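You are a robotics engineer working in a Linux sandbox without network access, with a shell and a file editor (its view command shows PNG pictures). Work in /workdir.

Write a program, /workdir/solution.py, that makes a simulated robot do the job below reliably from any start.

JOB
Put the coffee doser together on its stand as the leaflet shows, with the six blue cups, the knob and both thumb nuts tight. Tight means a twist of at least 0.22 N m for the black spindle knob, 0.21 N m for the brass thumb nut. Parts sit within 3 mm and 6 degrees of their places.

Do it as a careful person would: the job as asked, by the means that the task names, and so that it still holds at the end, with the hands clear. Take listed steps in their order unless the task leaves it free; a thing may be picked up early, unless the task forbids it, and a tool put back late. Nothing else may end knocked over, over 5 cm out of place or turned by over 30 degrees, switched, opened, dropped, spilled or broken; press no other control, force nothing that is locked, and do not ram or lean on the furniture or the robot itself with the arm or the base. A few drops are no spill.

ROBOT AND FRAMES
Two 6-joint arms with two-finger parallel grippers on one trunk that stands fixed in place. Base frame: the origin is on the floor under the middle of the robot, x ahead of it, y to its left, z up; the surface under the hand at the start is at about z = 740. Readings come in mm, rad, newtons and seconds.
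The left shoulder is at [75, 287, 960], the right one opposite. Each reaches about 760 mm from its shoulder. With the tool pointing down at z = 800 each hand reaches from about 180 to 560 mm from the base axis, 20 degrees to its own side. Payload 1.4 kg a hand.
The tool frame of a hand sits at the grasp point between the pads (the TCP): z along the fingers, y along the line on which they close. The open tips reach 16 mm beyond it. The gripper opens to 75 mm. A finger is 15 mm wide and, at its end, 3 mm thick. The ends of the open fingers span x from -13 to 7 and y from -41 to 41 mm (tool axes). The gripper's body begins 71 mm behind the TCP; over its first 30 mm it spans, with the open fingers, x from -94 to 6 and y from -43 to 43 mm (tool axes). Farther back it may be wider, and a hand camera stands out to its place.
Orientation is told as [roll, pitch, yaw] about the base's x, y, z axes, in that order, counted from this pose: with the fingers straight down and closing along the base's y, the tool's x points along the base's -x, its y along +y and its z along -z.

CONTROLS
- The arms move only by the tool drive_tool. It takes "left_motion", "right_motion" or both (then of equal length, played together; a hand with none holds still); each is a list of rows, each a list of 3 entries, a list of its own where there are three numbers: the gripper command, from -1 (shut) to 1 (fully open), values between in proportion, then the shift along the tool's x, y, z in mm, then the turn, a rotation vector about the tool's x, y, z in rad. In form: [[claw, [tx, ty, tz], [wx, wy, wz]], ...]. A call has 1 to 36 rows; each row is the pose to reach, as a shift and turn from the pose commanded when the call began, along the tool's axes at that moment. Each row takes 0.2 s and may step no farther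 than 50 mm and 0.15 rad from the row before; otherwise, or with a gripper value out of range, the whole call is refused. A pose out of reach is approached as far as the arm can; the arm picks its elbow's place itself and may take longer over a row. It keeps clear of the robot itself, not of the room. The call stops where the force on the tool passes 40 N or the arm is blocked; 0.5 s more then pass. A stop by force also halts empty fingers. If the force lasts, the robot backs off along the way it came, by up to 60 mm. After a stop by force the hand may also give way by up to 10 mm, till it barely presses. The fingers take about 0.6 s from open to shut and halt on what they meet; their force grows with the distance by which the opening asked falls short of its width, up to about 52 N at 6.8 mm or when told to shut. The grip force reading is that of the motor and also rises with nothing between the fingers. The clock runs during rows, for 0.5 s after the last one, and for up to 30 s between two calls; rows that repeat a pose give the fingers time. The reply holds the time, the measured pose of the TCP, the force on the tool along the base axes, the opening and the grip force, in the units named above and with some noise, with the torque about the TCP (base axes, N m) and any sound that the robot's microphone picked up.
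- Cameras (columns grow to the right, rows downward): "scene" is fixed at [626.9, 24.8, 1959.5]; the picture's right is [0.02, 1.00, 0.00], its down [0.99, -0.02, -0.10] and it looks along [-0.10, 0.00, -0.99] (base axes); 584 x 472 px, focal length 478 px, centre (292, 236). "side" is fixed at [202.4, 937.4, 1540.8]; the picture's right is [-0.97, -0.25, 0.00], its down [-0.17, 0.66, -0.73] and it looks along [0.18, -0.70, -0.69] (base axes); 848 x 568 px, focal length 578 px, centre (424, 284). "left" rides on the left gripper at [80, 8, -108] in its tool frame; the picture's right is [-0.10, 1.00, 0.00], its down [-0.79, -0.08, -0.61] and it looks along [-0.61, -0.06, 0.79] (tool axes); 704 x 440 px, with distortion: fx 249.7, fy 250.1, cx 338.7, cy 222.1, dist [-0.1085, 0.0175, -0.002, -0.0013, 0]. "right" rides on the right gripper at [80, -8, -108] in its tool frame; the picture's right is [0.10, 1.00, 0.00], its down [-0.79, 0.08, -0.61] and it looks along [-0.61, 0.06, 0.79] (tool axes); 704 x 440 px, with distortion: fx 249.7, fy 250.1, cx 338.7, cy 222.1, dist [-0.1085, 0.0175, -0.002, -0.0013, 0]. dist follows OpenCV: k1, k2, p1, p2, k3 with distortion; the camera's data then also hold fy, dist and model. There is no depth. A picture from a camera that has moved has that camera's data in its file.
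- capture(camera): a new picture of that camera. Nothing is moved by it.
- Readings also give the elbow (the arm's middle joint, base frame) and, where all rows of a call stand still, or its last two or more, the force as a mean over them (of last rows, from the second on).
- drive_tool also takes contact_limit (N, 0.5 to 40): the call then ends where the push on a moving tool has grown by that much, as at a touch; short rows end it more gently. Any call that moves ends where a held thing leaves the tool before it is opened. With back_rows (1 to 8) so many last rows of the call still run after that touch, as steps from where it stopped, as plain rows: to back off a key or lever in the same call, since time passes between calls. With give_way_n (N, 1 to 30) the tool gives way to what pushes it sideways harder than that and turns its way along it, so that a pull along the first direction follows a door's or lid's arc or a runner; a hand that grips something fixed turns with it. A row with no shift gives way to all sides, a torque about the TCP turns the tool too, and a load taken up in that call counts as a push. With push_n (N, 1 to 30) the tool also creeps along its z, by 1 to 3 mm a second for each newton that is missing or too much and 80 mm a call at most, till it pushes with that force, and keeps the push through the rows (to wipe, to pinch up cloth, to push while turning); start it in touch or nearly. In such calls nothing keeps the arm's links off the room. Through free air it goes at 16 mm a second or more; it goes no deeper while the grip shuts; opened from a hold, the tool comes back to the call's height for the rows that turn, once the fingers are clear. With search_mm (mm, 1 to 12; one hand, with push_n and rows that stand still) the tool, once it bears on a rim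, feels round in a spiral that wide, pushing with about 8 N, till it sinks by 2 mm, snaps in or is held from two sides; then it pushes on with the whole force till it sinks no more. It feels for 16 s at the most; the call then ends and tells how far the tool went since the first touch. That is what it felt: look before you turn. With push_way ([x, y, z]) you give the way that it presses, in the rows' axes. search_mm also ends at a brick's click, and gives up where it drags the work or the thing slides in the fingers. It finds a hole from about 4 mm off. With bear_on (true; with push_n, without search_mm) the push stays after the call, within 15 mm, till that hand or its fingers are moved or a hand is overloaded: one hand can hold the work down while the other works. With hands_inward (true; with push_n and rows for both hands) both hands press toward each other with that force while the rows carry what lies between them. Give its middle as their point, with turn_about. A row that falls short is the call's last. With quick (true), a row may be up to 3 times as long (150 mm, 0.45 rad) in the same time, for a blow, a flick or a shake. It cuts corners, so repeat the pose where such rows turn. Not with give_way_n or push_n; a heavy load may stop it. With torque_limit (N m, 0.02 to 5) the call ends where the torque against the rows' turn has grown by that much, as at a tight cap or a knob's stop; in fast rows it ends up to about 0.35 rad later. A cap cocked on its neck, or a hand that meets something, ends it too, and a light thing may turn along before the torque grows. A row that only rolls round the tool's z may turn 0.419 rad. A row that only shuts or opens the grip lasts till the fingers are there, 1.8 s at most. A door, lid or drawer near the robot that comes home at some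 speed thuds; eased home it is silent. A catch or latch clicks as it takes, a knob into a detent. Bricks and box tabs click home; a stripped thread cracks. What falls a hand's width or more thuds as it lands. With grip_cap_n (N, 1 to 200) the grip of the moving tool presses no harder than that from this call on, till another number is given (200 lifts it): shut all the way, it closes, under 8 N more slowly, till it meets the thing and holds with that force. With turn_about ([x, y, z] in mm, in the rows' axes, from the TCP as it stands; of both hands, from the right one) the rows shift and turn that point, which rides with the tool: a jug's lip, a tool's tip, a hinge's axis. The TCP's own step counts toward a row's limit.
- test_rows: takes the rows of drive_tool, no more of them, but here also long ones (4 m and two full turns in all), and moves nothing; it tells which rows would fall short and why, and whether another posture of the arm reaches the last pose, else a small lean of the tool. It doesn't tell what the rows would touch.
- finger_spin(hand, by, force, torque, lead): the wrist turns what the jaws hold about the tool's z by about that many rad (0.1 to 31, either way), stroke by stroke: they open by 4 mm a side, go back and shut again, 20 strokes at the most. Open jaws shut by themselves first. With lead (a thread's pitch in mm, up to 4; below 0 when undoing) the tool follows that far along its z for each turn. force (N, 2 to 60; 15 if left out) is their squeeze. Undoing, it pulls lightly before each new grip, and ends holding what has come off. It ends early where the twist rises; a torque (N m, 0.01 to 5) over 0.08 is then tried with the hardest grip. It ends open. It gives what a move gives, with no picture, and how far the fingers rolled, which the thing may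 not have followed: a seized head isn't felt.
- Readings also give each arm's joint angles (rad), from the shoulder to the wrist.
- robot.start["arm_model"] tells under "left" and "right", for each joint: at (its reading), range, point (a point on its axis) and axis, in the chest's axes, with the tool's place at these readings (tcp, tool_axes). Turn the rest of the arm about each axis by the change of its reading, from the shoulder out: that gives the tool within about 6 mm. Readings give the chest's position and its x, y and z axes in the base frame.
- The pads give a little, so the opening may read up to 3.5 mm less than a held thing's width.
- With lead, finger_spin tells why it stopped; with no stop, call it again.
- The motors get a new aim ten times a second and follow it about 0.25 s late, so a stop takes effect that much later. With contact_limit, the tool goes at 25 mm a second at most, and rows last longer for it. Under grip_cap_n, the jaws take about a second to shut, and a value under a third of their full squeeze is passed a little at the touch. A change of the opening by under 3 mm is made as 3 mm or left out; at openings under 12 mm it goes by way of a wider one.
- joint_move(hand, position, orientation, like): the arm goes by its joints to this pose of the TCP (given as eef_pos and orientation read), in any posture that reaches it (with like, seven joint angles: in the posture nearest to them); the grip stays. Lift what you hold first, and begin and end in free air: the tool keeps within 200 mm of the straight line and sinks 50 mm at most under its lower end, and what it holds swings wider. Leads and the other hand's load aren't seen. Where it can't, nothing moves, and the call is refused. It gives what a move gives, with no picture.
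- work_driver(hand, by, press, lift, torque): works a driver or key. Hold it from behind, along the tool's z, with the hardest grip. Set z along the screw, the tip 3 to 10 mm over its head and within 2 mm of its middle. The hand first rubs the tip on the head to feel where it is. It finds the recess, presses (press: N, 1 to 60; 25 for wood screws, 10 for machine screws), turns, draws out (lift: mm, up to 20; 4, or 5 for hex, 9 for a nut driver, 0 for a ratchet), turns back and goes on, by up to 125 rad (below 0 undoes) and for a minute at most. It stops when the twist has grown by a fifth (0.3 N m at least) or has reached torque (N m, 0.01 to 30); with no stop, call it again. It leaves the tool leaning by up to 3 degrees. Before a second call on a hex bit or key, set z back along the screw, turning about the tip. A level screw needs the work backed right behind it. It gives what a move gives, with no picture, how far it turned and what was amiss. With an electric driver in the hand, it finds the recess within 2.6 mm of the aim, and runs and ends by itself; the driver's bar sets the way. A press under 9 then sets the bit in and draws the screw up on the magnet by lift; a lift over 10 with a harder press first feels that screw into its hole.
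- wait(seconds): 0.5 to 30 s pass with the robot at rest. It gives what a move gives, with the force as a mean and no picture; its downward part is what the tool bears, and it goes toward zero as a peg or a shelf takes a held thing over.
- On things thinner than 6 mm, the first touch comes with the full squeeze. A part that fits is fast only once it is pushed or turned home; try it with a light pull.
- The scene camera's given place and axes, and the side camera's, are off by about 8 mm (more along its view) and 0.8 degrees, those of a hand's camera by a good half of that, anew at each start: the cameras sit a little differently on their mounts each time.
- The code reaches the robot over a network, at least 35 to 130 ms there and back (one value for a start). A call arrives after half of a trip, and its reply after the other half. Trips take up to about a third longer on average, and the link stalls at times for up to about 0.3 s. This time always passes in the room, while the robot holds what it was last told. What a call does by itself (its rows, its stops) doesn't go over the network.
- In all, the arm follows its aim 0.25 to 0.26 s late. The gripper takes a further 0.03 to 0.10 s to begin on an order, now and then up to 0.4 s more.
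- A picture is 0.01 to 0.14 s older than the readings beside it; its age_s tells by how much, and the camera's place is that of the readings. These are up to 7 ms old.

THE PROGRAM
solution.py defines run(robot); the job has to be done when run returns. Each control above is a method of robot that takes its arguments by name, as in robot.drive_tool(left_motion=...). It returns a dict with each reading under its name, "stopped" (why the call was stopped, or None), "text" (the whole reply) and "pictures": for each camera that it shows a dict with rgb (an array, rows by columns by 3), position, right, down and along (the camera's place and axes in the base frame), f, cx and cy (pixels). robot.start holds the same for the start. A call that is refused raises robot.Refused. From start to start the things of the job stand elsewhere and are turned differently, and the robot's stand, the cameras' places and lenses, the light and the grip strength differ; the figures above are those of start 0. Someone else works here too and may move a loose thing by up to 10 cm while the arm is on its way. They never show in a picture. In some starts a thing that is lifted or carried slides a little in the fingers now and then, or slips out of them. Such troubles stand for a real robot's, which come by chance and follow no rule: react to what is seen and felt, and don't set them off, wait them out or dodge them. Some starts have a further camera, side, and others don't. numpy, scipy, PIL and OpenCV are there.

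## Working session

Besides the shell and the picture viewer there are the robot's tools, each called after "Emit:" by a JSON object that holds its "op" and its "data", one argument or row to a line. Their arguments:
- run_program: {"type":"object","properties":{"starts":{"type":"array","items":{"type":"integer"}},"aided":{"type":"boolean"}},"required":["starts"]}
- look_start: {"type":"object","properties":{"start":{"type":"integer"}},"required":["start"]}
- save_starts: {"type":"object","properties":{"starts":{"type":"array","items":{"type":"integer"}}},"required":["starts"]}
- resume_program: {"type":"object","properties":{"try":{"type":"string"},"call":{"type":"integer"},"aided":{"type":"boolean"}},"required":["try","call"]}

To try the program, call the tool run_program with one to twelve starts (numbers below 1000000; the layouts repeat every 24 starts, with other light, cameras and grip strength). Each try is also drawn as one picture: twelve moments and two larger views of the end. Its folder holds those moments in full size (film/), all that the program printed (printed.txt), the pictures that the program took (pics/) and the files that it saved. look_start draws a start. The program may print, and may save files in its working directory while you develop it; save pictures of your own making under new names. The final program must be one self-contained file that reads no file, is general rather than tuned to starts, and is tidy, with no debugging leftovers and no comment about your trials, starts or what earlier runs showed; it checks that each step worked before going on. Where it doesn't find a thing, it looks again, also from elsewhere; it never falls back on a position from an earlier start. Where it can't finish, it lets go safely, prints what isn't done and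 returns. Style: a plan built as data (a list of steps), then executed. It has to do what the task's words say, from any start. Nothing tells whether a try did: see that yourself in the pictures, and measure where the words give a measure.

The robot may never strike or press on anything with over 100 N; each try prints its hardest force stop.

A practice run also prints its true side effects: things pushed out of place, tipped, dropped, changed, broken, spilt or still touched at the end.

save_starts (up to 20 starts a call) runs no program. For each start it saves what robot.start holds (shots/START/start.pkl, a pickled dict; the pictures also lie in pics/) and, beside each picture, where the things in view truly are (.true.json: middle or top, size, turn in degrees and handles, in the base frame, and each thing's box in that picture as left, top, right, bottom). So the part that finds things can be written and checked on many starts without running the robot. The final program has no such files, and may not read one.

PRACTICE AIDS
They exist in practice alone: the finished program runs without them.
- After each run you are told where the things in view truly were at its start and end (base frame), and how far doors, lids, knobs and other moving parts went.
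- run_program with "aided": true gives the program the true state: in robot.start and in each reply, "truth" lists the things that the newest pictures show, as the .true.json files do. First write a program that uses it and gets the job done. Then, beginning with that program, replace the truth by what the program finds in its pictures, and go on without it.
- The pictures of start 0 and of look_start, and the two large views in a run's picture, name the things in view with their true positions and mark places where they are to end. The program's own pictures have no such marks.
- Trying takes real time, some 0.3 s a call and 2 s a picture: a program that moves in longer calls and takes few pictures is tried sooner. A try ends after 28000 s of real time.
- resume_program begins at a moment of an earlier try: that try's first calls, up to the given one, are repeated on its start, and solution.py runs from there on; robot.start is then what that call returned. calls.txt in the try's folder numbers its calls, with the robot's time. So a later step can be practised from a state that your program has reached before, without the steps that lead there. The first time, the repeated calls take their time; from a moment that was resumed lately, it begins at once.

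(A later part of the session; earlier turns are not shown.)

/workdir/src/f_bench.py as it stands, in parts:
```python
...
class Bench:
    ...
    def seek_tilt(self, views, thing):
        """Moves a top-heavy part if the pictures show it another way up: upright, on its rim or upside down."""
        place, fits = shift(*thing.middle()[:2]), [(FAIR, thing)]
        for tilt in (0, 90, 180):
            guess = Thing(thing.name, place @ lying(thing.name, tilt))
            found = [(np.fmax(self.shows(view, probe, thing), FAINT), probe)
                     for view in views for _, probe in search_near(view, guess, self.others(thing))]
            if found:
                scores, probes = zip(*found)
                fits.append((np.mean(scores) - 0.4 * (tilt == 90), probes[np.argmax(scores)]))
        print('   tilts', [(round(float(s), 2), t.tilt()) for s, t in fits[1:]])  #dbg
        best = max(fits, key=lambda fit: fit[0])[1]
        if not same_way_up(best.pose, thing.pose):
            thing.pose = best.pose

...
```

```bash
cd /workdir; cat src/i_handling.py; cat src/k_plan.py
```

```text
# ---------------------------------------------------------------- taking and placing

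# A way to deliver a part: the poses that it has to take, how much higher it has to get, and what that way costs.
End = namedtuple('End', 'arm poses rise cost')
SLANTS = (4, 8, 12, 16, 20)
NO_PUSH = np.zeros(6)
STOP_COST = 3.0


def raised(T, height):
    return shift(z=height) @ T


def part_pose(arm):
    return arm.pose() @ inv(arm.hold)


def misfit(arm, goal):
    return between(goal, part_pose(arm))


def over(thing, hold, height):
    """The tool's pose with the fingertips so high over the part's top, or so far out of the hopper's mouth."""
    way = thing.pose[:3, 2] if thing.name == 'hopper' else UP
    return shift(*way * (thing.high - GRIPS[thing.name].tip + height)) @ thing.pose @ hold


def confirm(bench, view, thing):
    """Makes sure that the part and its neighbours stand where they are thought to."""
    for other in bench.things:
        near = norm(other.middle() - thing.middle()) < 70 + other.reach + thing.reach
        needed = FAIR if other is thing else FAINT
        if other.state == 'loose' and near and bench.seek_near(view, other) < needed and bench.denials(other) < 2:
            bench.deny(other)
            raise Trouble(f'the {other.name} is not where it was')


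def keep_hold(thing, before):
    """Makes sure that the hold that was chosen for the part's pose before a look still serves."""
    if not same_way_up(thing.pose, before):
        raise Trouble(f'the {thing.name} does not lie as it seemed to')
    thing.turn_like(before)


def reach_for(bench, thing, arm, hold):
    """Brings the open fingers round the part."""
    grip, before = GRIPS[thing.name], thing.pose
    arm.opening = min(grip.width + grip.room + 16, OPEN)
    travel(bench, arm, within_reach(arm, over(thing, hold, 30)))
    from_above = bench.look(arm)
    confirm(bench, from_above, thing)
    keep_hold(thing, before)
    above = within_reach(arm, over(thing, hold, 4), TAUT)
    path = [*arm.line(above, 12), *arm.line(raised(thing.pose @ hold, 1.5), 7, above)]
    arm.drive(path, grip.width + grip.room + 4)
    from_close = bench.look(arm, {thing: spread(1, 1, 0, 0, 0, 0.02)} if thing.state == 'loose' else None)
    if thing.state == 'loose' and thing.name in TOP_HEAVY:
        bench.seek_tilt([from_above, from_close], thing)
    keep_hold(thing, before)
    arm.settle(thing.pose @ hold, apply(inv(hold), [(0, 0, grip.tip)])[0], 1.0, 3)
    print('   settle', between(arm.pose(), thing.pose @ hold) * [1, 1, 1, 1e3, 1e3, 1e3])  #dbg


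def take_hold(bench, thing, arm, hold):
    grip = GRIPS[thing.name]
    reach_for(bench, thing, arm, hold)
    arm.set_fingers(0.0)
    print('   gap', arm.gap, arm.reply[arm.hand + '_grasp_force'])  #dbg
    if abs(arm.gap - grip.width + 1) > 5:
        if thing.state == 'loose':
            bench.deny(thing)
        raise Trouble(f'the fingers have missed the {thing.name}')
    thing.state, arm.held, arm.hold, arm.least_gap = 'held', thing, inv(thing.pose) @ arm.pose(), arm.gap - 6
    bench.look(arm)
    print('   hold', between(hold, arm.hold) * [1, 1, 1, 1e3, 1e3, 1e3])  #dbg
    arm.load = grip.mass


def pick(bench, grasp):
    thing, arm = grasp.thing, grasp.arm
    print('** pick', thing.name, origin(thing.pose), arm.hand, 'cost %.1f lean %.0f yaw %.0f -> %.0f' % (grasp.cost, np.degrees(np.arccos(-grasp.hold[2, 2])), wrap(yaw_of(thing.pose @ grasp.hold @ DOWN)) / DEG, wrap(yaw_of(grasp.goal @ grasp.hold @ DOWN)) / DEG), origin(grasp.hold), 'to', origin(grasp.goal), 'tilt %.0f -> %.0f t %.0f' % (tilt_of(thing.pose) / DEG, tilt_of(grasp.goal) / DEG, bench.robot.t))  #dbg
    take_hold(bench, thing, arm, grasp.hold)
    thing.source = thing.pose
    arm.drive(way_up(arm, 45, bench.things))


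def bring(bench, arm, goal, mouth):
    """Carries the held part to just above the level, `mouth` mm over its goal, where it first meets something."""
    hold = arm.hold  #dbg
    travel(bench, arm, within_reach(arm, raised(goal, mouth + 18) @ arm.hold, 0.55))
    bench.look(arm)
    view = DEBUG.view  #dbg
    if bench.shows(view, arm.held) < 1.7: print('   NOT SHOWN')  #dbg
    arm.drive(arm.line(raised(goal, mouth + 4) @ arm.hold, 5))
    bench.look(arm)
    print('   slid', between(hold, arm.hold) * [1, 1, 1, 1e3, 1e3, 1e3])  #dbg


def wiggle(arm, part, radius, twist, force, rows=20):
    """Presses the held part down while it circles round this pose and turns to and fro."""
    u = np.arange(1, rows + 1) / rows
    a, size = 2 * np.pi * u * rows / 8, np.minimum(1.3 * u + 0.2, 1) * (u < 0.95)
    poses = shift(radius * size * np.cos(a), radius * size * np.sin(a)) @ part @ turn(2, twist * size * np.sin(0.7 * a))
    arm.drive(arm.joints_for(poses @ arm.hold), wrench=[0, 0, -force, 0, 0, 0])


def lower(bench, arm, goal, mouth, twist, within):
    """Lowers the held part into its place.  Where it hangs, it is wiggled, or lifted and set down a little aside."""
    facing = turn(2, yaw_of(arm.pose() @ DOWN))[:2, :2]
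    aside, stuck, miss = np.zeros(2), 0, misfit(arm, goal)
    lowest = miss[2]
    while stuck < 18:
        level = max(miss[2] - (7 if miss[2] > mouth - 3 else 9), -3)
        target = shift(*aside) @ goal @ turn(2, twist * np.sin(2.1 * stuck) * min(stuck / 4, 1))
        arm.drive(arm.line(raised(target, level) @ arm.hold, 3, raised(target, miss[2]) @ arm.hold), wrench=NO_PUSH)
        short = misfit(arm, goal)[2] > max(level + 4, within)
        if short:
            bench.look(arm)
        miss = misfit(arm, goal)
        print('   stuck' if short else '   at', stuck, miss * [1, 1, 1, 1e3, 1e3, 1e3], aside, arm.reply[arm.hand + '_ft_force'], arm.gap)  #dbg
        if miss[2] < within:
            return
        engaged = miss[2] < mouth - 3
        if miss[2] < lowest - 2.5:
            lowest = miss[2]
            if engaged:
                aside = np.clip(0.6 * miss[:2], -2, 2) if short else aside / 2
            continue
        stuck += 1
        if stuck % 3 == 2:
            wiggle(arm, raised(goal, miss[2] - 1), 2.0 + 0.15 * stuck, twist, 1.5)
            miss, height = misfit(arm, goal), miss[2]
            if miss[2] < height - 2:
                continue
        spiral = np.sqrt(stuck - 1) * facing @ [1.2 * np.cos(2.4 * stuck), 0.7 * np.sin(2.4 * stuck)]
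        aside = 0.4 * spiral if engaged else spiral - np.clip(0.4 * (miss[:2] - aside), -1.2, 1.2)
        arm.drive(arm.line(shift(*aside, miss[2] + 3) @ goal @ arm.hold, 3), wrench=NO_PUSH)
        miss = misfit(arm, goal)
    arm.drive(arm.line(raised(goal, mouth + 15) @ arm.hold, 5), wrench=NO_PUSH)
    raise Trouble(f'the {arm.held.name} does not go in')


def let_go(arm, state):
    """Opens the fingers and draws them off the part."""
    thing, hold, grip = arm.held, arm.hold, GRIPS[arm.held.name]
    arm.load = 0.0
    arm.drive([arm.q], rest=0)
    thing.pose, thing.state, arm.held = part_pose(arm), state, None
    arm.set_fingers(grip.width + grip.room + 2)
    arm.drive(arm.line(within_reach(arm, over(thing, hold, 25), TAUT), 10))


def set_down(bench, arm, place):
    thing = arm.held
    bring(bench, arm, place, 4)
    arm.drive(arm.line(raised(place, -2.5) @ arm.hold, 2.5), wrench=NO_PUSH)
    print('   down', misfit(arm, place) * [1, 1, 1, 1e3, 1e3, 1e3])  #dbg
    let_go(arm, 'loose')
    thing.pose, thing.score = twisted(place, between(place, thing.pose) * [1, 1, 0, 0, 0, 1]), -1.0
    bench.look(arm)


def ends_at(bench, step, goal):
    """The ways to deliver a part.  The bridge may also be let go tipped toward the robot, just caught on its rods."""
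    ends = [End(arm, [goal], step.mouth + 8, 0) for arm in bench.arms]
    for slant, arm in product(SLANTS if step.part == 'bridge' else (), bench.arms):
        ends.append(End(arm, [raised(goal, step.mouth - 8) @ turn(0, -slant * DEG)], 16, slant / 2.5))
    return ends


def move_aside(bench, part, ghosts=()):
    """Puts the part somewhere else on the table, if a hand can."""
    stand_back(bench)
    stop = best_stopover(bench, part, pick_costs(bench, part, bench.things), away=160, ghosts=ghosts)
    if stop.cost < np.inf:
        pick(bench, stop)
        set_down(bench, stop.arm, stop.goal)


def free_up(bench, part, ghosts=()):
    """Rakes the part nearer if it is out of reach, or moves a neighbour if that makes it much easier to get at."""
    if least(pick_costs(bench, part, [thing for thing in bench.things if thing.state != 'loose'])) == np.inf:
        return rake(bench, part)
    limit = least(pick_costs(bench, part, bench.things)) - 2 * STOP_COST
    for other in bench.others(part) if limit > 0 else ():
        if other.state == 'loose' and other.name in GRIPS and norm(other.middle() - part.middle()) < 200 + other.size:
            if least(pick_costs(bench, part, bench.others(other))) < limit:
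                return move_aside(bench, other, ghosts)


def loose_parts(bench, name):
    if bench.gone(bench.overview()) or not bench.all(name, 'loose'):
        hunt(bench)
    if not bench.all(name, 'loose'):
        raise Trouble(f'the {name} is nowhere to be seen')
    return bench.all(name, 'loose')


def end_costs(name, end, things):
    """What each hold costs for this way of delivering such a part."""
    costs = np.where(hold_costs(end.arm, name) < np.inf, end.cost, np.inf)
    for pose in end.poses:
        costs = costs + place_costs(end.arm, name, pose, things, end.rise, costs < np.inf) / len(end.poses)
    return costs


def fetch(bench, name, ends):
    """Picks up such a part in a hold that serves one of the ends, after a stop on the table if that is better."""
    for stops_left in (2, 1, 0):
        at_start = {part: pick_costs(bench, part, bench.things) for part in loose_parts(bench, name)}
        part, grasps, at_goal = min(at_start, key=lambda part: least(at_start[part])), [], {}
        if stops_left and least(at_start[part]) == np.inf:
            free_up(bench, part)
            continue
        things = bench.others(part) if len(at_start) == 1 else bench.things
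        for end in ends:
            arm, goal, costs = end.arm, end.poses[0], end_costs(name, end, things)
            grasps += [best_grasp(part, arm, at_start[part][arm], costs, goal, like_turns(name)) for part in at_start]
            costs = (turned_costs(costs) + like_turns(name)[:, None, None, None]).min(0) + hold_costs(arm, name)
            at_goal[arm] = np.minimum(costs, at_goal.get(arm, np.inf))
        grasp = min(grasps, key=cost_of)
        if stops_left and least(at_start[part]) + least(at_goal) + STOP_COST + 2 < grasp.cost:
            stand_back(bench)
            stop = best_stopover(bench, part, at_start[part], at_goal)
            print('   direct %.1f stop %.1f' % (grasp.cost, stop.cost))  #dbg
            if stop.cost + STOP_COST < grasp.cost:
                pick(bench, stop)
                set_down(bench, stop.arm, stop.goal)
                continue
        if grasp.cost == np.inf and stops_left and part.tilt() == 180:
            move_aside(bench, part)
            continue
        if grasp.cost == np.inf:
            raise Trouble(f'no hand can take the {name} to its place')
        pick(bench, grasp)
        return grasp


def sits_right(bench, arm, thing, goal, step):
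    """Measures where the part that was let go has come to rest, and tells whether that is its place."""
    thing.pose = goal
    view = bench.look(arm, {thing: spread(0.7, 0.7, 1.5, 0.01, 0.01, 0.02)})
    bench.search_for(view, thing, goal, spread(1.5, 1.5, 4 + step.mouth / 4, 0.04, 0.04, 0.02))
    miss = between(goal, thing.pose)
    print('   end', miss * [1, 1, 1, 1e3, 1e3, 1e3], bench.shows(view, thing), DEBUG.truth(bench, thing.name)[:6])  #dbg
    return norm(miss[:2]) < 2.5 and miss[2] < step.within + 1.5 and tilt_of(thing.pose) < 4 * DEG


def put_on(bench, step):
    """Puts a part on the stand, and takes hold of it again if it doesn't come to sit right."""
    goal = bench.one('stand').pose @ step.place
    grasp = fetch(bench, step.part, ends_at(bench, step, goal))
    arm, thing, level = grasp.arm, grasp.thing, tilt_of(grasp.goal) < DEG
    mouth = step.mouth if level else 8
    bring(bench, arm, grasp.goal, mouth)
    for _ in range(3):
        lower(bench, arm, grasp.goal, mouth, step.twist * DEG, step.within if level else 3.5)
        let_go(arm, 'placed')
        if sits_right(bench, arm, thing, grasp.goal if level else goal @ turn(2, yaw_of(inv(goal) @ grasp.goal)), step):
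            return
        take_hold(bench, thing, arm, grasp.hold)
    raise Trouble(f'the {thing.name} does not sit right')


# ---------------------------------------------------------------- the plan

def make_room(bench, _):
    """Moves those parts aside that would be hard to get at once the doser has grown."""
    ghosts = [Thing(step.part, bench.one('stand').pose @ step.place) for step in PLAN if step.action is put_on]
    order = [ghost.name for ghost in ghosts]

    def cost_in_turn(part):
        before = ghosts[:order.index(part.name) + order.count(part.name) - 1]
        left = [thing for thing in bench.things if thing.name not in order[:len(before) + 1]]
        return least(pick_costs(bench, part, before + left))

    for part in [thing for thing in bench.things if thing.name in order]:
        if cost_in_turn(part) > STOP_COST + 2:
            free_up(bench, part, ghosts)
            if cost_in_turn(part) > least(pick_costs(bench, part, bench.things)) + STOP_COST:
                move_aside(bench, part, ghosts)


# place: where the part is to end, in the stand's frame.  mouth: how far over that it first meets something.
# twist: by how many degrees it is turned to and fro where it hangs.  within: how near its place it has to get.
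Step = namedtuple('Step', 'action part place mouth twist within', defaults=(0, 0, 1.2))
PLAN = [
    Step(make_room, 'parts', None),
    Step(put_on, 'plate', upright(0, 0, 45), 84, 2),
    Step(put_on, 'rotor', upright(0, 0, 55), 74, 4),
    *[Step(put_on, 'cup', upright(*pocket, 55), 8) for pocket in POCKETS[[0, 1, 5, 2, 4, 3]]],
    Step(put_on, 'disc', upright(0, 0, 91), 38, 4),
    *[Step(put_on, 'spacer', upright(*post, 58), 70) for post in POSTS],
    Step(put_on, 'knob', upright(0, 0, 121), 8, 0, 4),
    Step(screw_down, 'knob', upright(0, 0, 115)),
    Step(put_on, 'bridge', upright(52, 0, 103, 90 * DEG), 25, 0.5),
    *[step for post in POSTS for step in (Step(put_on, 'nut', upright(*post, 121), 7, 0, 3),
                                          Step(screw_down, 'nut', upright(*post, 115)))],
    Step(put_on, 'hopper', upright(52, 0, 102), 13, 0, 2),
    Step(put_on, 'lid', upright(52, 0, 179), 7, 0, 2),
]


def recover(bench):
    """Gets both hands empty and out of the way."""
    for arm in bench.arms:
        if arm.held and not arm.grips():
            bench.things.remove(arm.held)
            arm.held, arm.load = None, 0.0
        if arm.opening == 0 and not arm.held:
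            arm.set_fingers(min(arm.gap + 12, OPEN))
        if arm.pose()[2, 3] < TABLE + 230:
            arm.drive(way_up(arm, 90 if arm.held else 45, bench.things))
        arm.anchor()
        if arm.held:
            put_aside(bench, arm)
    stand_back(bench)


def put_aside(bench, arm):
    """Sets the held part down on a free spot, or else where it came from."""
    thing = arm.held
    thing.pose = part_pose(arm)
    hold = between(holds_of(thing.name), arm.hold)
    distance = norm(hold[..., :3]) + 100 * norm(hold[..., 3:])
    stop = best_stopover(bench, thing, {arm: np.where(distance == distance.min(), 0, np.inf)})
    set_down(bench, arm, stop.goal if stop.cost < np.inf else thing.source)


def attempt(bench, action, *arguments):
    """Tries an action a few times and tells whether it has worked."""
    for count in range(6):
        try:
            if count:
                recover(bench)
                hunt(bench)
            action(bench, *arguments)
            return True
        except (Trouble, ValueError) as trouble:
            print('Trouble:', trouble)
    return False


def run(robot):
    bench, steps = Bench(robot), list(PLAN)
    if attempt(bench, prepare):
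        while steps and attempt(bench, steps[0].action, steps[0]):
            steps.pop(0)
            DEBUG.save(bench, 's%02d' % (len(PLAN) - len(steps)))  #dbg
    attempt(bench, recover)
    for step in steps:
        print('Not done:', step.action.__name__.replace('_', ' '), 'the', step.part)
```

```bash
cd /workdir; cat src/g_planner.py; cat src/h_skills.py; cat tmp/p6.py; cat tmp/readys.txt; cat tmp/short.sh
```

```text
# ---------------------------------------------------------------- keeping clear of things

TAUT = 0.45                                 # the elbow's angle at the longest reach that is used
BERTH = {'trunk': 18, 'leaflet': 10}        # these are known less well, so they are given more room


@lru_cache
def hand_surfaces(step):
    return (np.vstack([hull.surface(step) for hull in FINGER]), np.vstack([hull.surface(2.5 * step) for hull in BODY]),
            CAMERA_CASE.surface(2 * step))


def hand_cloud(arm, opening, step):
    """Points on the hand in its tool frame, and the room that each of them needs."""
    finger, body, case = hand_surfaces(step)
    stalk = segment(apply(arm.mount, [(0, 0, -14)])[0], (0, 0, -150), 10)[0]
    points = np.vstack([apply(f, finger) for f in finger_frames(opening)] + [body, stalk, apply(arm.mount, case)])
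    room = np.r_[np.tile(3 * ramp(finger[:, 2], -10, -50), 2), [3] * len(body), [6] * len(stalk), [1] * len(case)]
    return points, room


def clearance(arm, q, opening, things, step=4.0, carried=None):
    """How near the arm comes to the table and to each of the things at each of these readings, up to 20 mm."""
    points, room = hand_cloud(arm, opening, step)
    if carried is not None:
        points, room = np.vstack([points, carried]), np.r_[room, np.zeros(len(carried))]
    tool = arm.pose_at(q)
    read, joints, _ = chain(arm.side, q)
    shares = np.linspace(0, 1, 4)[:, None]
    links = [joints[:, k, None] + shares * (joints[:, k + 1, None] - joints[:, k, None]) * length
             for k, length in ((2, 0.8), (3, 1.0))]
    points = np.concatenate([apply(tool, points), apply(tool @ inv(read), np.concatenate(links, 1))], 1)
    room = np.r_[room, [45] * 8]
    low, high = points.min(0) - room[:, None], points.max(0) + room[:, None]
    gaps = [(points[..., 2] - TABLE - room).min(1)]
    for thing in things:
        extra = BERTH.get(thing.name, 0)
        body = apply(thing.pose, skin(thing.name))
        start, end = body.min(0) - 22 - extra, body.max(0) + 22 + extra
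        some = np.flatnonzero(((high > start) & (low < end)).all(1))
        P, needs = points[:, some], room[some, None]
        poses, which = np.nonzero(((P > start - needs) & (P < end + needs)).all(2))
        P, gap = thing.local(P[poses, which]), np.full(len(q), 20.0)
        P[:, 2] = np.where(P[:, 2] > thing.low, np.maximum(P[:, 2], thing.waist), P[:, 2])
        np.minimum.at(gap, poses, np.min([solid.distance(P) for solid in thing.solids], 0) - needs[which, 0] - extra)
        gaps.append(gap)
    return np.array(gaps).T


def gaps_along(arm, path, things):
    """The clearance of the arm and its load from where it is along a path of readings."""
    carried = apply(inv(arm.hold), skin(arm.held.name)) if arm.held else None
    things = [thing for thing in things if thing is not arm.held]
    return clearance(arm, np.vstack([arm.q, path]), max(arm.gap, arm.opening), things, 8.0, carried)


def within_reach(arm, T, bend=0.6):
    """The pose, drawn toward the shoulder till the elbow is bent so much and all joints are within their limits."""
    inward = unit((shoulder(arm.side) - origin(T)) * [1, 1, 0])
    poses = shift(*(np.arange(0, 400, 4)[:, None] * inward).T) @ T
    q = arm.joints_for(poses)
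    return poses[((arm.bend(q) > bend) & (arm.margin(q) > 0.01)).argmax()]


def way_up(arm, height, things):
    """A path of readings that lifts the hand so far: straight up, or at a slant if something is in the way."""
    ways = [UP] + [unit([x, y, z]) for z in (1.5, 0.3) for x, y in ring(1, 8)]
    paths = []
    for way in ways:
        path = arm.line(within_reach(arm, shift(*height * way) @ arm.pose(), TAUT), 10)
        gaps = gaps_along(arm, path, things)
        paths.append((max((np.minimum(gaps[0] - 2, 4) - gaps).max(), 0) + 3 * (way[2] < 1), path))
        if paths[0][0] < 3:
            break
    return min(paths, key=lambda p: p[0])[1]


def route(arm, goal, things):
    """A path of readings to the goal that passes above all things."""
    start, end, routes = arm.pose(), arm.joints_for(goal), []
    hang = 50 if arm.held else 20
    lowest = 0 if norm((origin(goal) - origin(start))[:2]) < 60 else TABLE + 100 + hang
    for height in (lowest, 900, 930, 960, 990, 1020, 1060, 1100):
        tops = [arm.joints_for(within_reach(arm, shift(z=max(height - T[2, 3], 0)) @ T)) if T[2, 3] < height else q
                for T, q in ((start, arm.q), (goal, end))]
        stops = np.array([arm.q, *tops, end])
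        ends = between(arm.pose_at(stops[:-1]), arm.pose_at(stops[1:]))
        marks = np.r_[0, np.cumsum(np.maximum(norm(ends[:, :3]), 280 * norm(ends[:, 3:])) + 1e-6)]
        along = marks[-1] * eased(int(marks[-1] / 28) + 3)
        path = np.stack([np.interp(along, marks, joint) for joint in stops.T], 1)
        gaps = gaps_along(arm, np.stack([(np.vstack([arm.q, path[:-1]]) + path) / 2, path], 1).reshape(-1, 6), things)
        away = np.r_[0, np.c_[(np.r_[0, along[:-1]] + along) / 2, along].ravel()][:, None]
        wanted = np.minimum(np.minimum(gaps[0] - 2 + 0.2 * away, gaps[-1] - 2 + 0.2 * (marks[-1] - away)), 18)
        routes.append((min((gaps - wanted).min(), 1000 * (arm.margin(stops[1:3]).min() + 0.02)), path))
        if routes[-1][0] >= 0:
            break
    lack, path = max(routes, key=lambda r: r[0])
    if lack < 0: print('   route lacks', lack)  #dbg
    if lack < -12:
        raise Trouble(f'the {arm.hand} arm has no free way')
    return path


# ---------------------------------------------------------------- choosing grasps

# width: what the pads meet.  tip: the fingertips' height over the part's foot.  top: where the gripped face ends.
# room: how much wider the fingers pass.  mass is in kg.
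# spots: the ways to grip, each at x and y on the part, so much higher, with a roll and an extra yaw in degrees, and
# for the part standing at a tilt of 0 or 180 degrees.
Grip = namedtuple('Grip', 'width tip top room mass spots')
Spot = namedtuple('Spot', 'cost x y z roll yaw tilt', defaults=(0,) * 7)


def heights(*extra, yaws=(0,)):
    """Spots round the part's axis: the usual one, and higher ones at a rising cost."""
    return [Spot()] + [Spot((k + 1) ** 2, z=z, yaw=yaw) for k, z in enumerate(extra) for yaw in (yaws if k else (0,))]


FINE = (0, 3.3, 6.7)
GRIPS = {
    'plate': Grip(26.0, 12.5, 22.0, 9, 0.26, heights()),
    'rotor': Grip(37.8, 14.0, 36.0, 9, 0.33, heights()),
    'cup': Grip(32.8, 17.0, 36.0, 8, 0.02, heights(10, 18)),
    'disc': Grip(31.4, 9.5, 24.0, 9, 0.26, heights()),
    'spacer': Grip(21.2, 20.0, 45.0, 9, 0.02, heights(13)),
    'knob': Grip(39.0, 7.0, 21.0, 11, 0.03, heights(4, 9, yaws=FINE) + [Spot(z=-3, tilt=180)]),
    'bridge': Grip(46.2, 2.5, 12.0, 8, 0.3, [Spot(abs(x) / 25 + abs(roll) / 4, x=x, roll=roll)
                                              for x in (-45, -32, -20, 20) for roll in (-4, 0, 4)]),
    'nut': Grip(27.6, 3.5, 15.0, 10, 0.05, heights(3, 5, yaws=FINE) + [Spot(z=-1, tilt=180)]),
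    'hopper': Grip(3.0, 68.0, 84.0, 17, 0.05, [Spot(y=39), Spot(y=-39)]),
    'lid': Grip(22.4, 15.0, 31.0, 10, 0.05, heights(6, 9.5, yaws=FINE)),
}
LEANS = np.array([-32, -24, -14, 8, 16, 23, 30, 35, 40, 44, 47, 50, 52, 53.5, 55, 56.5, 58, 60, 62, 64]) * DEG
YAWS = np.arange(36) * 10 * DEG
Grasp = namedtuple('Grasp', 'cost thing arm hold goal')


@lru_cache
def holds_of(name):
    """The tool's poses in the part's frame, by lean, spot and yaw."""
    grip, poses = GRIPS[name], []
    for lean, (_, x, y, z, roll, yaw, tilt) in product(LEANS, grip.spots):
        R = turn(0, roll * DEG) @ pointing(0, lean)
        lowest = min(apply(R @ finger, [PAD_FRONT, PAD_BACK, TIP])[:, 2].min() for finger in finger_frames(grip.width))
        ahead, aside, _ = apply(R, [(-1, 0, 14.6 - max((grip.top - grip.tip - z) / 2, 4.5))])[0]
        table = inv(lying(name, tilt)) @ shift(z=TABLE) if tilt else np.eye(4)
        poses.append(turn(2, YAWS + yaw * DEG) @ table @ shift(x - ahead, y - aside, grip.tip + z - lowest) @ R)
    return np.reshape(poses, (len(LEANS), len(grip.spots), len(YAWS), 4, 4))


def hold_costs(arm, name):
    """What each hold costs in itself: infinite where the hand is in the part's way."""
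    grip = GRIPS[name]
    costs = ((LEANS[:, None, None] - 20 * DEG) / (25 * DEG)) ** 2 + np.array(grip.spots)[:, :1] + 0 * YAWS
    if name == 'bridge':
        costs[..., np.arange(36) % 18 > 0] = np.inf
    if name in ('bridge', 'hopper'):
        costs[LEANS > 48 * DEG] += 4        # in so flat a hold these shift between the pads
    if name != 'hopper':
        points, room = hand_cloud(arm, grip.width + grip.room, 4.0)
        gaps = Thing(name, np.eye(4)).distance(apply(holds_of(name)[:, :, 0], points)) - room
        costs[gaps.min(-1) < 0] = np.inf
    return costs


def reach_costs(arm, tools, rise):
    """What these poses cost the arm if it has to get so much higher too: infinite where it can't."""
    q = arm.joints_for(tools)
    margin = np.minimum(arm.margin(q), arm.margin(arm.joints_for(shift(z=rise) @ tools)) + 0.02)
    costs = 4 * np.exp(-np.maximum(margin, 0) / 0.12) + 0.5 * q[..., 5] ** 2 + 0.5 * (q[..., 4] - 1.57) ** 2
    return np.where((margin > 0.03) & (tools[..., 2, 2] < 0), costs, np.inf)


def place_costs(arm, name, pose, things, rise, wanted=True):
    """What each hold costs with the part at this pose: infinite where it is out of reach or hits something."""
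    tools, grip = pose @ holds_of(name), GRIPS[name]
    costs = np.where(wanted, reach_costs(arm, tools, rise), np.inf)
    fits = np.isfinite(costs)
    if fits.any():
        near = [thing for thing in things if norm(thing.middle() - origin(pose)) < thing.size + 300]
        gaps = clearance(arm, arm.joints_for(tools[fits]), grip.width + grip.room, near)
        crowding = 4 * np.exp(-gaps[:, 1:] / 3).sum(1) + 2 * np.exp(-gaps[:, 0] / 3) - 3 * np.minimum(gaps.min(1), 0)
        costs[fits] += np.where((gaps > [-2.5] + [0.5] * len(near)).all(1), crowding, np.inf)
    return costs


def pick_costs(bench, part, things):
    """For each arm, what each hold costs with the part where it lies among these things."""
    own = {arm: hold_costs(arm, part.name) for arm in bench.arms}
    things = [thing for thing in things if thing is not part]
    return {arm: own[arm] + place_costs(arm, part.name, part.pose, things, 25, own[arm] < np.inf) for arm in own}


def least(costs):
    return min(arm_costs.min() for arm_costs in costs.values())


def turned_costs(costs):
    """The costs of the holds for each turn of the part in place."""
    return np.array([np.roll(costs, -k, -1) for k in range(len(YAWS))])


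def like_turns(name):
    """For each turn of a part: 0 if it leaves the part looking the same, else infinite."""
    return np.where(np.arange(len(YAWS)) % (round(KINDS[name].period / YAWS[1]) or 1) == 0, 0, np.inf)


def best_grasp(thing, arm, at_start, at_goal, goal, turn_costs):
    """The cheapest hold that serves at both ends, where the part may end turned at these costs."""
    total = at_start + turned_costs(at_goal) + turn_costs[:, None, None, None]
    k, *index = np.unravel_index(total.argmin(), total.shape)
    return Grasp(total.min(), thing, arm, holds_of(thing.name)[tuple(index)], goal @ turn(2, YAWS[k]))


def free_spots(bench, thing, spots):
    """Those spots on the table that have room for the part, and what crowding costs there at each of its turns."""
    view = bench.overview()
    poses = shift(*spots.T, TABLE)[:, None] @ turn(2, YAWS if thing.name == 'bridge' else YAWS[:1])
    rim = outline(thing.solids, UP * 1e4, thing.size / 5)[0] * [1, 1, 0]
    points = apply(poses, np.vstack([rim, rim / 2, rim + 14 * unit(rim)]) + 2 * UP)
    gaps = np.min([other.distance(points + UP * other.waist * (other.name == 'hopper')).min(-1)
                   for other in bench.others(thing)], 0)
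    bare = (view.colour_score('table', view.pixels(points)) > 0.5) | (thing.distance(points) < 12)
    costs = np.where((gaps > 0) & (bare.mean(-1) > 0.95), 3 * np.exp(-gaps / 15), np.inf)
    return [(pose[0], cost + 0 * YAWS) for pose, cost in zip(poses, costs) if np.isfinite(cost).any()]


def best_stopover(bench, thing, at_start, at_goal=None, away=0, ghosts=()):
    """The cheapest way to a place on the table, at least so far away, from which the part can go on in a new hold.

    `at_start` and `at_goal` hold each arm's costs.  `ghosts` are parts that will be there later.  A part that is
    upside down stays so, unless it is bound for its goal: then it is stood on its rim, which turns it half way over."""
    name, holds, things = thing.name, holds_of(thing.name), [*bench.others(thing), *ghosts]
    spots = free_spots(bench, thing, np.vstack([grid(200, 640, -520, 560, 35), origin(thing.pose)[:2]]))
    spots = [spot for spot in spots if norm((origin(spot[0]) - origin(thing.pose))[:2]) >= away]
    if thing.tilt() == 180:
        rest = shift(z=-TABLE) @ lying(name, 90 if at_goal else 180)
        spots = [(pose @ turn(2, 2.4 * k) @ rest, costs) for k, (pose, costs) in enumerate(spots)]

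    def plan(pose, turn_costs, at_stop):
        if at_goal:
            onward = [(turned_costs(at_stop[arm]) + at_goal[arm]).min((1, 2, 3)) for arm in at_goal]
            turn_costs = turn_costs + np.min(onward, 0)
        grasps = [best_grasp(thing, arm, at_start[arm], at_stop[arm], pose, turn_costs) for arm in at_start]
        return min(grasps, key=cost_of)

    def roughly(spot):
        return plan(*spot, {arm: reach_costs(arm, spot[0] @ holds, 0) for arm in bench.arms}).cost

    plans = [plan(*spot, {arm: place_costs(arm, name, spot[0], things, 30) for arm in bench.arms})
             for spot in sorted(spots, key=roughly)[:6]]
    return min(plans, key=cost_of, default=Grasp(np.inf, thing, None, None, None))


def cost_of(grasp):
    return grasp.cost


# ---------------------------------------------------------------- getting about and getting ready

# The hand's poses for looking at the stand: so far ahead of, beside and over it, with yaw and lean in degrees.
STAND_VIEWS = [(-40, 90, 200, -35, 30), (-130, 0, 150, 0, 35), (-40, -90, 200, 35, 30),
               (-150, -120, 130, 50, 8), (-150, 120, 130, -50, 8), (20, 0, 190, 0, 42)]


def parking_pose(arm):
    return shift(*shoulder(arm.side)) @ turn(2, arm.side * 83 * DEG) @ shift(260, 0, 70) @ pointing(0, 12 * DEG)


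def parked(arm):
    return norm(origin(arm.pose()) - origin(parking_pose(arm))) < 60


def park(bench, arm):
    if not parked(arm):
        arm.drive(route(arm, parking_pose(arm), bench.things))


def travel(bench, arm, goal):
    for other in bench.arms:
        if other is not arm:
            park(bench, other)
    arm.drive(route(arm, goal, bench.things))


def stand_back(bench):
    """Takes both arms out of the scene camera's way."""
    for arm in bench.arms:
        park(bench, arm)


def look_from(bench, arm, pose):
    travel(bench, arm, within_reach(arm, pose, 0.75))
    return bench.look(arm)


def hunt(bench, views=()):
    """Looks for what is missing with the scene camera, in these pictures, and then from over the table."""
    stand_back(bench)
    bench.survey()
    if views:
        bench.take_stock(views)
    for arm, yaw in product(bench.arms[::-1], (-15, -50, 20)):
        if set(bench.missing()) <= {'leaflet', 'holder'}:
            return
        arm.opening, facing = OPEN, upright(*shoulder(arm.side), arm.side * yaw * DEG)
        bench.take_stock([look_from(bench, arm, facing @ shift(out, aside, 40) @ pointing(0, lean * DEG))
                          for out, aside, lean in ((420, 50, 25), (400, -50, 15), (330, 0, 5))])


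def calibrate(bench, arm):
    """Takes pictures of the stand, to learn where the camera sits and how the arm's readings err, and gives them."""
    stand = origin(bench.one('stand').pose)
    facing = upright(*stand, np.arctan2(*(stand - shoulder(arm.side))[1::-1]))
    travel(bench, arm, within_reach(arm, facing @ shift(-30, 0, 250) @ pointing(0, 12 * DEG), 0.92))
    arm.rest(1.5)
    view = bench.hand_view(arm)
    arm.mount = view.mount = find_mount(view, arm.mount)
    view.pose = arm.pose() @ arm.mount
    print('   mount', between(nominal_mount(arm.side), arm.mount) * [1, 1, 1, 1e3, 1e3, 1e3])  #dbg
    bench.table_colours[arm.hand] = bench.look(arm, view=view).measure_table(bench.things)
    return [look_from(bench, arm, facing @ shift(ahead, aside, height) @ pointing(yaw * DEG, lean * DEG))
            for ahead, aside, height, yaw, lean in STAND_VIEWS]


def prepare(bench):
    for arm in bench.arms:
        park(bench, arm)
        arm.anchor()
    bench.survey()
    if not bench.all('stand'):
        raise Trouble('the stand is nowhere to be seen')
    views = [view for arm in bench.arms[::-1] for view in calibrate(bench, arm)]
    bench.one('trunk').pose = shift(*np.mean([arm.flaws[24:26] for arm in bench.arms], 0))
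    hunt(bench, views)
    DEBUG.save(bench, 'ready')  #dbg
# dry planning from saved ready states
exec(open('/workdir/tmp/off.py').read())
import io,contextlib
class V:
    def pixels(s,P): return P
    def colour_score(s,c,P): return 1.0*(P[...,0]>s.edge)*(P[...,1]<600)
for run in sys.argv[1:]:
    b=load(run,'ready'); b.robot.t=0
    S=b.one('stand').pose; v=V(); v.edge=S[0,3]-273
    out=[]
    def stand_back(b): pass
    b.overview=lambda:v; b.gone=lambda v:[]
    def hunt(b): pass
    def pick(b,g):
        g.arm.held=g.thing; out.append('%s:%s%.0f/%.0f%s'%(g.thing.name[:3],g.arm.hand[0],g.cost,np.degrees(np.arccos(-g.hold[2,2])),'~%.0f,%.0f'%(tilt_of(g.goal)/DEG,norm(origin(g.hold)[:2])) if g.thing.name=='bridge' else ''))
    def set_down(b,arm,pl): arm.held.pose=pl; arm.held=None; out[-1]+='>(%.0f,%.0f)'%tuple(origin(pl)[:2])
    t0=time.time()
    for st in PLAN:
        goal=None if st.place is None else S@st.place
        try:
          with contextlib.redirect_stdout(io.StringIO()):
            if st.action is make_room: make_room(b,st); out.append('|')
            elif st.action is put_on:
                g=fetch(b,st.part,ends_at(b,st,goal)); g.thing.pose=goal; g.thing.state='placed'; g.arm.held=None; last=g.thing
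            else:
                last.pose=goal; k=best_stroke(b,last,goal); out.append('[%s%.0f/%.0f]'%(k[0].hand[0],(k[2]-k[3])/DEG,np.degrees(np.arccos(-k[1][2,2]))))
        except Trouble as e:
            out.append('!!'+st.part+' '+str(e)[:8]); l=b.all(st.part,'loose')
            last=l[0] if l else Thing(st.part,goal); last.pose=goal; last.state='placed'
    print('L%d'%(int(run.split('start')[1])%24),run,' '.join(out),flush=True)
036_start216
040_start241
028_start194
040_start243
040_start244
040_start245
028_start198
038_start223
038_start224
040_start249
036_start202
038_start227
040_start252
040_start253
028_start206
038_start231
038_start232
038_start233
046_start522
046_start403
036_start212
038_start237
040_start262
038_start239
sed -E ':a; s/ (pla|rot|cup|dis|spa|kno|nut|hop|lid):[lr][0-3]\/[0-9]+( |$)/ /; ta'
```

```bash
cd /workdir; sed -i 's/np.mean(scores) - 0.4 \* (tilt == 90)/np.mean(scores) - 0.6 * (tilt == 90)/' src/f_bench.py; grep -n "tilt == 90" src/f_bench.py; cat tmp/off.py; 
head -12 tmp/readys.txt > tmp/ra.txt; tail -12 tmp/readys.txt > tmp/rb.txt
(python3 tmp/p6.py $(cat tmp/ra.txt) > tmp/dry_a.txt 2>&1 &  python3 tmp/p6.py $(cat tmp/rb.txt) > tmp/dry_b.txt 2>&1 & wait); cat tmp/dry_a.txt tmp/dry_b.txt | sh tmp/short.sh
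```

```text
172:                fits.append((np.mean(scores) - 0.6 * (tilt == 90), probes[np.argmax(scores)]))
exec(open('/workdir/dev/lib.py').read())
exec(open('/workdir/dev/debug.py').read())
np.set_printoptions(precision=2,suppress=True,linewidth=190)
class Fake:
    def __init__(s,start=0): s.start=pickle.load(open(f'/workdir/shots/{start}/start.pkl','rb')); s.n=0
def load(run,tag):
    b=Bench(Fake()); DEBUG.load(b,pickle.load(open(glob.glob('/workdir/runs/%s*/state_%s.pkl'%(run,tag))[0],'rb'))); return b
from PIL import Image
def views(run):
    d=glob.glob('/workdir/runs/%s*'%run)[0]
    looks=pickle.load(open(d+'/looks.pkl','rb'))
    files={}
    for f in sorted(glob.glob(d+'/pics/*.json')):
        if 'true' in f: continue
        j=json.load(open(f)); files[tuple(np.round(j['position'],1))]=f[:-5]+'.png'
    for L in looks:
        f=files.get(tuple(np.round(L['pic']['position'],1)))
        if not f: continue
        v=View({**L['pic'],'rgb':np.array(Image.open(f).convert('RGB'))}); v.pose=L['pose']; v.mount=L['mount']; v.gap=L['gap']
        th=[]
        for n,p,s in L['things']:
            if n=='spindle': continue
            if n=='platform': n='trunk'
            t=Thing(n,p);t.state=s;th.append(t)
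        v.table_colour=v.measure_table(th); v.n=L['n']; v.L=L
        yield v,th
def rigid(A,B):
    a,b=A.mean(0),B.mean(0); H=(A-a).T@(B-b); t=np.arctan2(H[0,1]-H[1,0],H[0,0]+H[1,1]); R=turn(2,t)[:2,:2]; return lambda P:(P-a)@R.T+b
def compare(things,s):
    T=truth(s); pairs=[]
    for n,c,yaw in T:
        t=min([t for t in things if t.name==n],key=lambda t:norm(origin(t.pose)[:2]-c[:2])); pairs.append((n,c,yaw,t))
    f=rigid(np.array([origin(p[3].pose)[:2] for p in pairs]),np.array([p[1][:2] for p in pairs]))
    return [(n,norm(f(origin(t.pose)[:2])-c[:2]),wrap(yaw_of(t.pose)-(yaw+90*(n!='bridge'))*DEG,t.kind.period)/DEG if t.kind.period else 0) for n,c,yaw,t in pairs]
Still running in the background as job /tmp/bash_jobs.1000/d51242752a69 (pid 13875).
```

```bash
cd /workdir; cat src/j_screwing.py src/i_raking.py; cat tmp/dry_a.txt tmp/dry_b.txt | sh tmp/short.sh
```

```text
# ---------------------------------------------------------------- screwing

PITCH = {'knob': 1.5, 'nut': 1.25}
TWIST = 0.40        # N m as read: what is aimed at, since the joints' friction shows in the readings
TIGHT = 0.30        # N m as read: what has to be reached at least


def best_stroke(bench, thing, seat):
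    """The arm, the hold and the first and last yaw for long and easy strokes."""
    strokes = []
    for arm in bench.arms:
        costs = (hold_costs(arm, thing.name) + place_costs(arm, thing.name, seat, bench.others(thing), 15))[:, 0]
        for steps in range(2, 14):
            runs = np.array([np.roll(costs, k, -1) for k in range(steps + 1)])
            total = (runs.max(0) + runs.mean(0)) / 2 + 60 / steps
            lean, first = np.unravel_index(total.argmin(), total.shape)
            hold = holds_of(thing.name)[lean, 0, 0]
            strokes.append((total.min(), arm, hold, YAWS[first], YAWS[first] - steps * YAWS[1]))
    cost, *stroke = min(strokes, key=lambda stroke: stroke[0])
    print('** stroke', stroke[0].hand, 'cost %.1f lean %.0f' % (cost, np.degrees(np.arccos(-stroke[1][2, 2]))), np.array(stroke[2:]) / DEG, 't', bench.robot.t)  #dbg
    if cost == np.inf:
        raise Trouble(f'no hand can turn the {thing.name}')
    return stroke


class Screwing:
    """Turns a knob or nut down stroke by stroke, about its own axis, with the hand leaning as its reach needs."""

    def __init__(self, bench, thing, seat):
        self.bench, self.thing, self.seat, self.grip = bench, thing, seat, GRIPS[thing.name]
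        self.arm, self.hold, self.first, self.last = best_stroke(bench, thing, seat)
        self.height = max(between(seat, thing.pose)[2], 0)

    def tool(self, yaw, height):
        return self.seat @ upright(0, 0, height, yaw) @ self.hold

    def yaw(self):
        middle = (self.first + self.last) / 2
        return middle + wrap(yaw_of(inv(self.seat) @ self.arm.pose() @ inv(self.hold)) - middle)

    def swing(self, start, end, step, drop=0.0):
        """The path of readings from one yaw to another, at about `step` rad a row."""
        u = eased(int(abs(end - start) / step) + 2)
        return self.arm.joints_for(self.tool(start + (end - start) * u, self.height - drop * u))

    def measure(self):
        self.thing.pose = raised(self.seat, self.height)
        self.bench.look(self.arm, {self.thing: spread(0.3, 0.3, 1.0, 0.005, 0.005, 0)})
        print('   height %.1f seen' % self.height, between(self.seat, self.thing.pose)[:3], misfit_tool(self))  #dbg
        self.height = max(between(self.seat, self.thing.pose)[2], 0)

    def turn_down(self):
        """One stroke.  Tells whether it met resistance."""
        lead = PITCH[self.thing.name] / (2 * np.pi)
        path = self.swing(self.first, self.last, 0.06 if self.height < 1.3 else 0.1, lead * (self.first - self.last))
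        try:
            self.arm.drive(path, 0.0, [0, 0, -1, 0, 0, 0], rest=0, torque_limit=0.2)
            met = False
        except Trouble:
            met = True
        print('   stroke yaw %.0f gap %.1f' % (self.yaw() / DEG, self.arm.gap), self.arm.reply[self.arm.hand + '_ft_force'], self.arm.reply[self.arm.hand + '_moment'], misfit_tool(self))  #dbg
        if self.arm.gap < self.grip.width - 7:
            raise Trouble(f'the fingers have missed the {self.thing.name}')
        self.height = max(self.height - lead * (self.first - self.yaw()), 0)
        return met

    def go_back(self):
        self.arm.drive(self.swing(self.yaw(), self.first, 0.1), self.grip.width + self.grip.room + 2, rest=1)

    def tighten(self):
        """Turns on in small steps.  Gives the twist that both the reading and the wrist's give have shown twice."""
        arm, twists = self.arm, [0.0]
        arm.set_fingers(0.0)
        for yaw in np.arange(self.first, self.last, -2.5 * DEG)[1:25]:
            arm.drive(arm.joints_for(self.tool(yaw, self.height)[None]), wrench=NO_PUSH, rest=3)
            wound = STIFFNESS[5] * (abs(arm.aim - arm.q - arm.bias)[5] - 2 * FRICTION[5])
            twists = sorted(twists + [min(arm.reply[arm.hand + '_moment'][2], wound)])
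            print('   twist', arm.reply[arm.hand + '_moment'][2], '%.2f yaw %.1f' % (wound, (self.yaw() - self.first) / DEG), (arm.aim - arm.q) * 1e3, arm.bias * 1e3, arm.gap)  #dbg
            if twists[-2] > TWIST or (len(twists) > 9 and twists[-1] < 0.15):
                break
        arm.drive([arm.q], wrench=NO_PUSH, rest=0)
        return twists[-2]

    def run(self):
        self.thing.pose = raised(self.seat, self.height)
        reach_for(self.bench, self.thing, self.arm, turn(2, self.first) @ self.hold)
        for count in range(1, int(12 * 2 * np.pi / (self.first - self.last))):
            met = self.turn_down()
            self.go_back()
            if met or count % 4 == 0:
                self.measure()
            if met and self.tighten() > TIGHT:
                break
            if met:
                self.go_back()
        else:
            raise Trouble(f'the {self.thing.name} does not get tight')
        self.arm.set_fingers(self.grip.width + self.grip.room + 2)
        self.measure()
        self.arm.drive(way_up(self.arm, 45, self.bench.things))
        self.arm.anchor()
        if self.height > 2.5:
            raise Trouble(f'the {self.thing.name} is stuck above its seat')


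def misfit_tool(s): return between(s.tool(s.yaw(), s.height), s.arm.pose()) * [1, 1, 1, 1e3, 1e3, 1e3]  #dbg
def screw_down(bench, step):
    seat = bench.one('stand').pose @ step.place
    thing = min(bench.all(step.part, 'placed'), key=lambda thing: norm(thing.middle() - origin(seat)))
    Screwing(bench, thing, seat).run()
    print('   tight', DEBUG.truth(bench, thing.name))  #dbg


# ---------------------------------------------------------------- raking

RAKE_STROKE = 52.0
RAKE_RUN_UP = 10.0      # the part of a stroke before the hopper meets the part


def haven(bench, arm, part):
    """The spot, a straight slide away, where the arm can best take the part; None if there is none."""
    start, things, own, havens = origin(part.pose)[:2], bench.others(part), hold_costs(arm, part.name), []
    for pose, _ in free_spots(bench, part, start + grid(-175, 175, -175, 175, 25)):
        move = origin(pose)[:2] - start
        slide = shift(*np.outer(move, np.linspace(0, 1, 20))) @ part.pose
        if min(thing.distance(apply(slide, skin(part.name))).min() for thing in things) > 0:
            costs = own + place_costs(arm, part.name, slide[-1], things, 25, own < np.inf)
            havens.append((costs.min() + norm(move) / 40, part.middle() + np.r_[move, 0]))
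    cost, spot = min(havens, key=lambda haven: haven[0], default=(np.inf, None))
    print('** haven', cost, spot)  #dbg
    return spot if cost < np.inf else None


def neck_of(hopper):
    """The point with which the hopper pushes."""
    return apply(hopper, [13 * UP])[0]


def rake_strokes(bench, arm, part, spot):
    """The ways in which the tilted hopper can push the part a stroke toward the spot without meeting anything else."""
    things = [thing for thing in bench.others(part) if thing.name != 'hopper']
    outward, ends = np.arctan2(*(part.middle() - shoulder(arm.side))[1::-1]), []
    for veer, swing, tilt in product((0, -20, 20), (-45, -22, 0, 22, 45), (22, 33)):
        way = apply(turn(2, veer * DEG), [unit(spot - part.middle())])[0]
        hopper = turn(2, outward + swing * DEG) @ turn(1, -tilt * DEG)
        x, y, _ = part.middle() - way * (part.size + 18 + RAKE_RUN_UP) - neck_of(hopper)
        hopper = shift(x, y, TABLE + 5 - apply(hopper, skin('hopper'))[:, 2].min()) @ hopper
        poses = shift(*np.outer(way, np.linspace(0, RAKE_STROKE, 4))) @ hopper
        gap = min(thing.distance(apply(poses, skin('hopper'))).min() - BERTH.get(thing.name, 0) for thing in things)
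        if gap > 3:
            ends.append(End(arm, poses, part.high, abs(veer) / 10 + 4 * np.exp(-gap / 3)))
    if not ends:
        raise Trouble(f'the hopper does not get behind the {part.name}')
    return ends


def push(bench, arm, part, start):
    """Lowers the held hopper to `start` and pushes the part a stroke ahead of it."""
    bring(bench, arm, start, part.high)
    confirm(bench, bench.look(arm), part)
    arm.drive(arm.line(start @ arm.hold, 4))
    bench.look(arm)
    arm.settle(start @ arm.hold, neck_of(inv(arm.hold)), 1.0, 3)
    print('   settle', misfit(arm, start) * [1, 1, 1, 1e3, 1e3, 1e3])  #dbg
    way = unit((part.middle() - neck_of(part_pose(arm))) * [1, 1, 0])
    end, back = (shift(*way * length) @ start @ arm.hold for length in (RAKE_STROKE, RAKE_STROKE - 5))
    arm.drive(arm.line(end, 4))
    print('   pushed', between(end, arm.pose()) * [1, 1, 1, 1e3, 1e3, 1e3], arm.reply[arm.hand + '_ft_force'])  #dbg
    arm.drive([*arm.line(back, 4), *arm.line(raised(back, part.high), 6, back)])
    part.pose = shift(*way * (RAKE_STROKE - RAKE_RUN_UP)) @ part.pose
    arm.drive(way_up(arm, 45, bench.things))


def rake(bench, part):
    """Slides a part that no hand can take to where one can.  The hopper serves to lengthen the fingers."""
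    if part.name == 'hopper' or not bench.all('hopper', 'loose'):
        return
    stand_back(bench)
    arm = min(bench.arms, key=lambda arm: norm(shoulder(arm.side) - part.middle()))
    spot = haven(bench, arm, part)
    for _ in range(6):
        if spot is None or norm(spot - part.middle()) < RAKE_STROKE / 3:
            return
        push(bench, arm, part, fetch(bench, 'hopper', rake_strokes(bench, arm, part, spot)).goal)
        stand_back(bench)
        put_aside(bench, arm)
        stand_back(bench)
        found = search_near(bench.overview(), part, bench.others(part))
        if not found or found[0][0] < FAIR:
            raise Trouble(f'the {part.name} has not gone where it was pushed')
        print('   raked', origin(part.pose), found[0][0], origin(found[0][1].pose), DEBUG.truth(bench, part.name))  #dbg
        part.pose = found[0][1].pose
L0 036_start216 | kno:l5/50 [l130/23] bri:l8/30~4,38 [l130/35] [l110/47] hop:r2/40>(305,40) lid:r5/58
L1 040_start241 hop:l2/47>(620,530) | [l130/23] bri:l7/35~4,38 [l130/30] [l100/44] 
L2 028_start194 nut:l3/40>(305,530) | spa:l6/52 [l130/23] bri:l7/35~4,38 [l120/30] [l100/44] hop:r4/47 
L3 040_start243 | [l130/16] bri:l5/23~0,37 [l130/23] [l130/35] 
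L4 040_start244 | [l130/23] bri:l7/23~4,37 [l120/30] [l120/44] lid:r1/23>(305,40) 
L12 040_start252 | [l100/47] bri:r12/47~12,40 [l100/47] [r100/47] 
L13 040_start253 | [l100/47] bri:r13/44~16,40 [l100/50] [r100/52] lid:r4/56
L14 028_start206 spa:l1/35>(270,-135) | cup:r5/60 [l130/23] bri:l7/30~4,38 [l130/30] nut:r7/52 [l110/44] hop:r1/23>(305,-30) lid:r5/58
L15 038_start231 | [l130/23] bri:r5/40~0,27 [l130/23] [r130/23] 
L16 038_start232 nut:l2/35>(515,530) | [l130/30] bri:r5/44~0,28 [l130/30] [r130/30] 
L17 038_start233 | [l130/23] bri:r5/47~0,28 [l130/23] [r120/35] 
```

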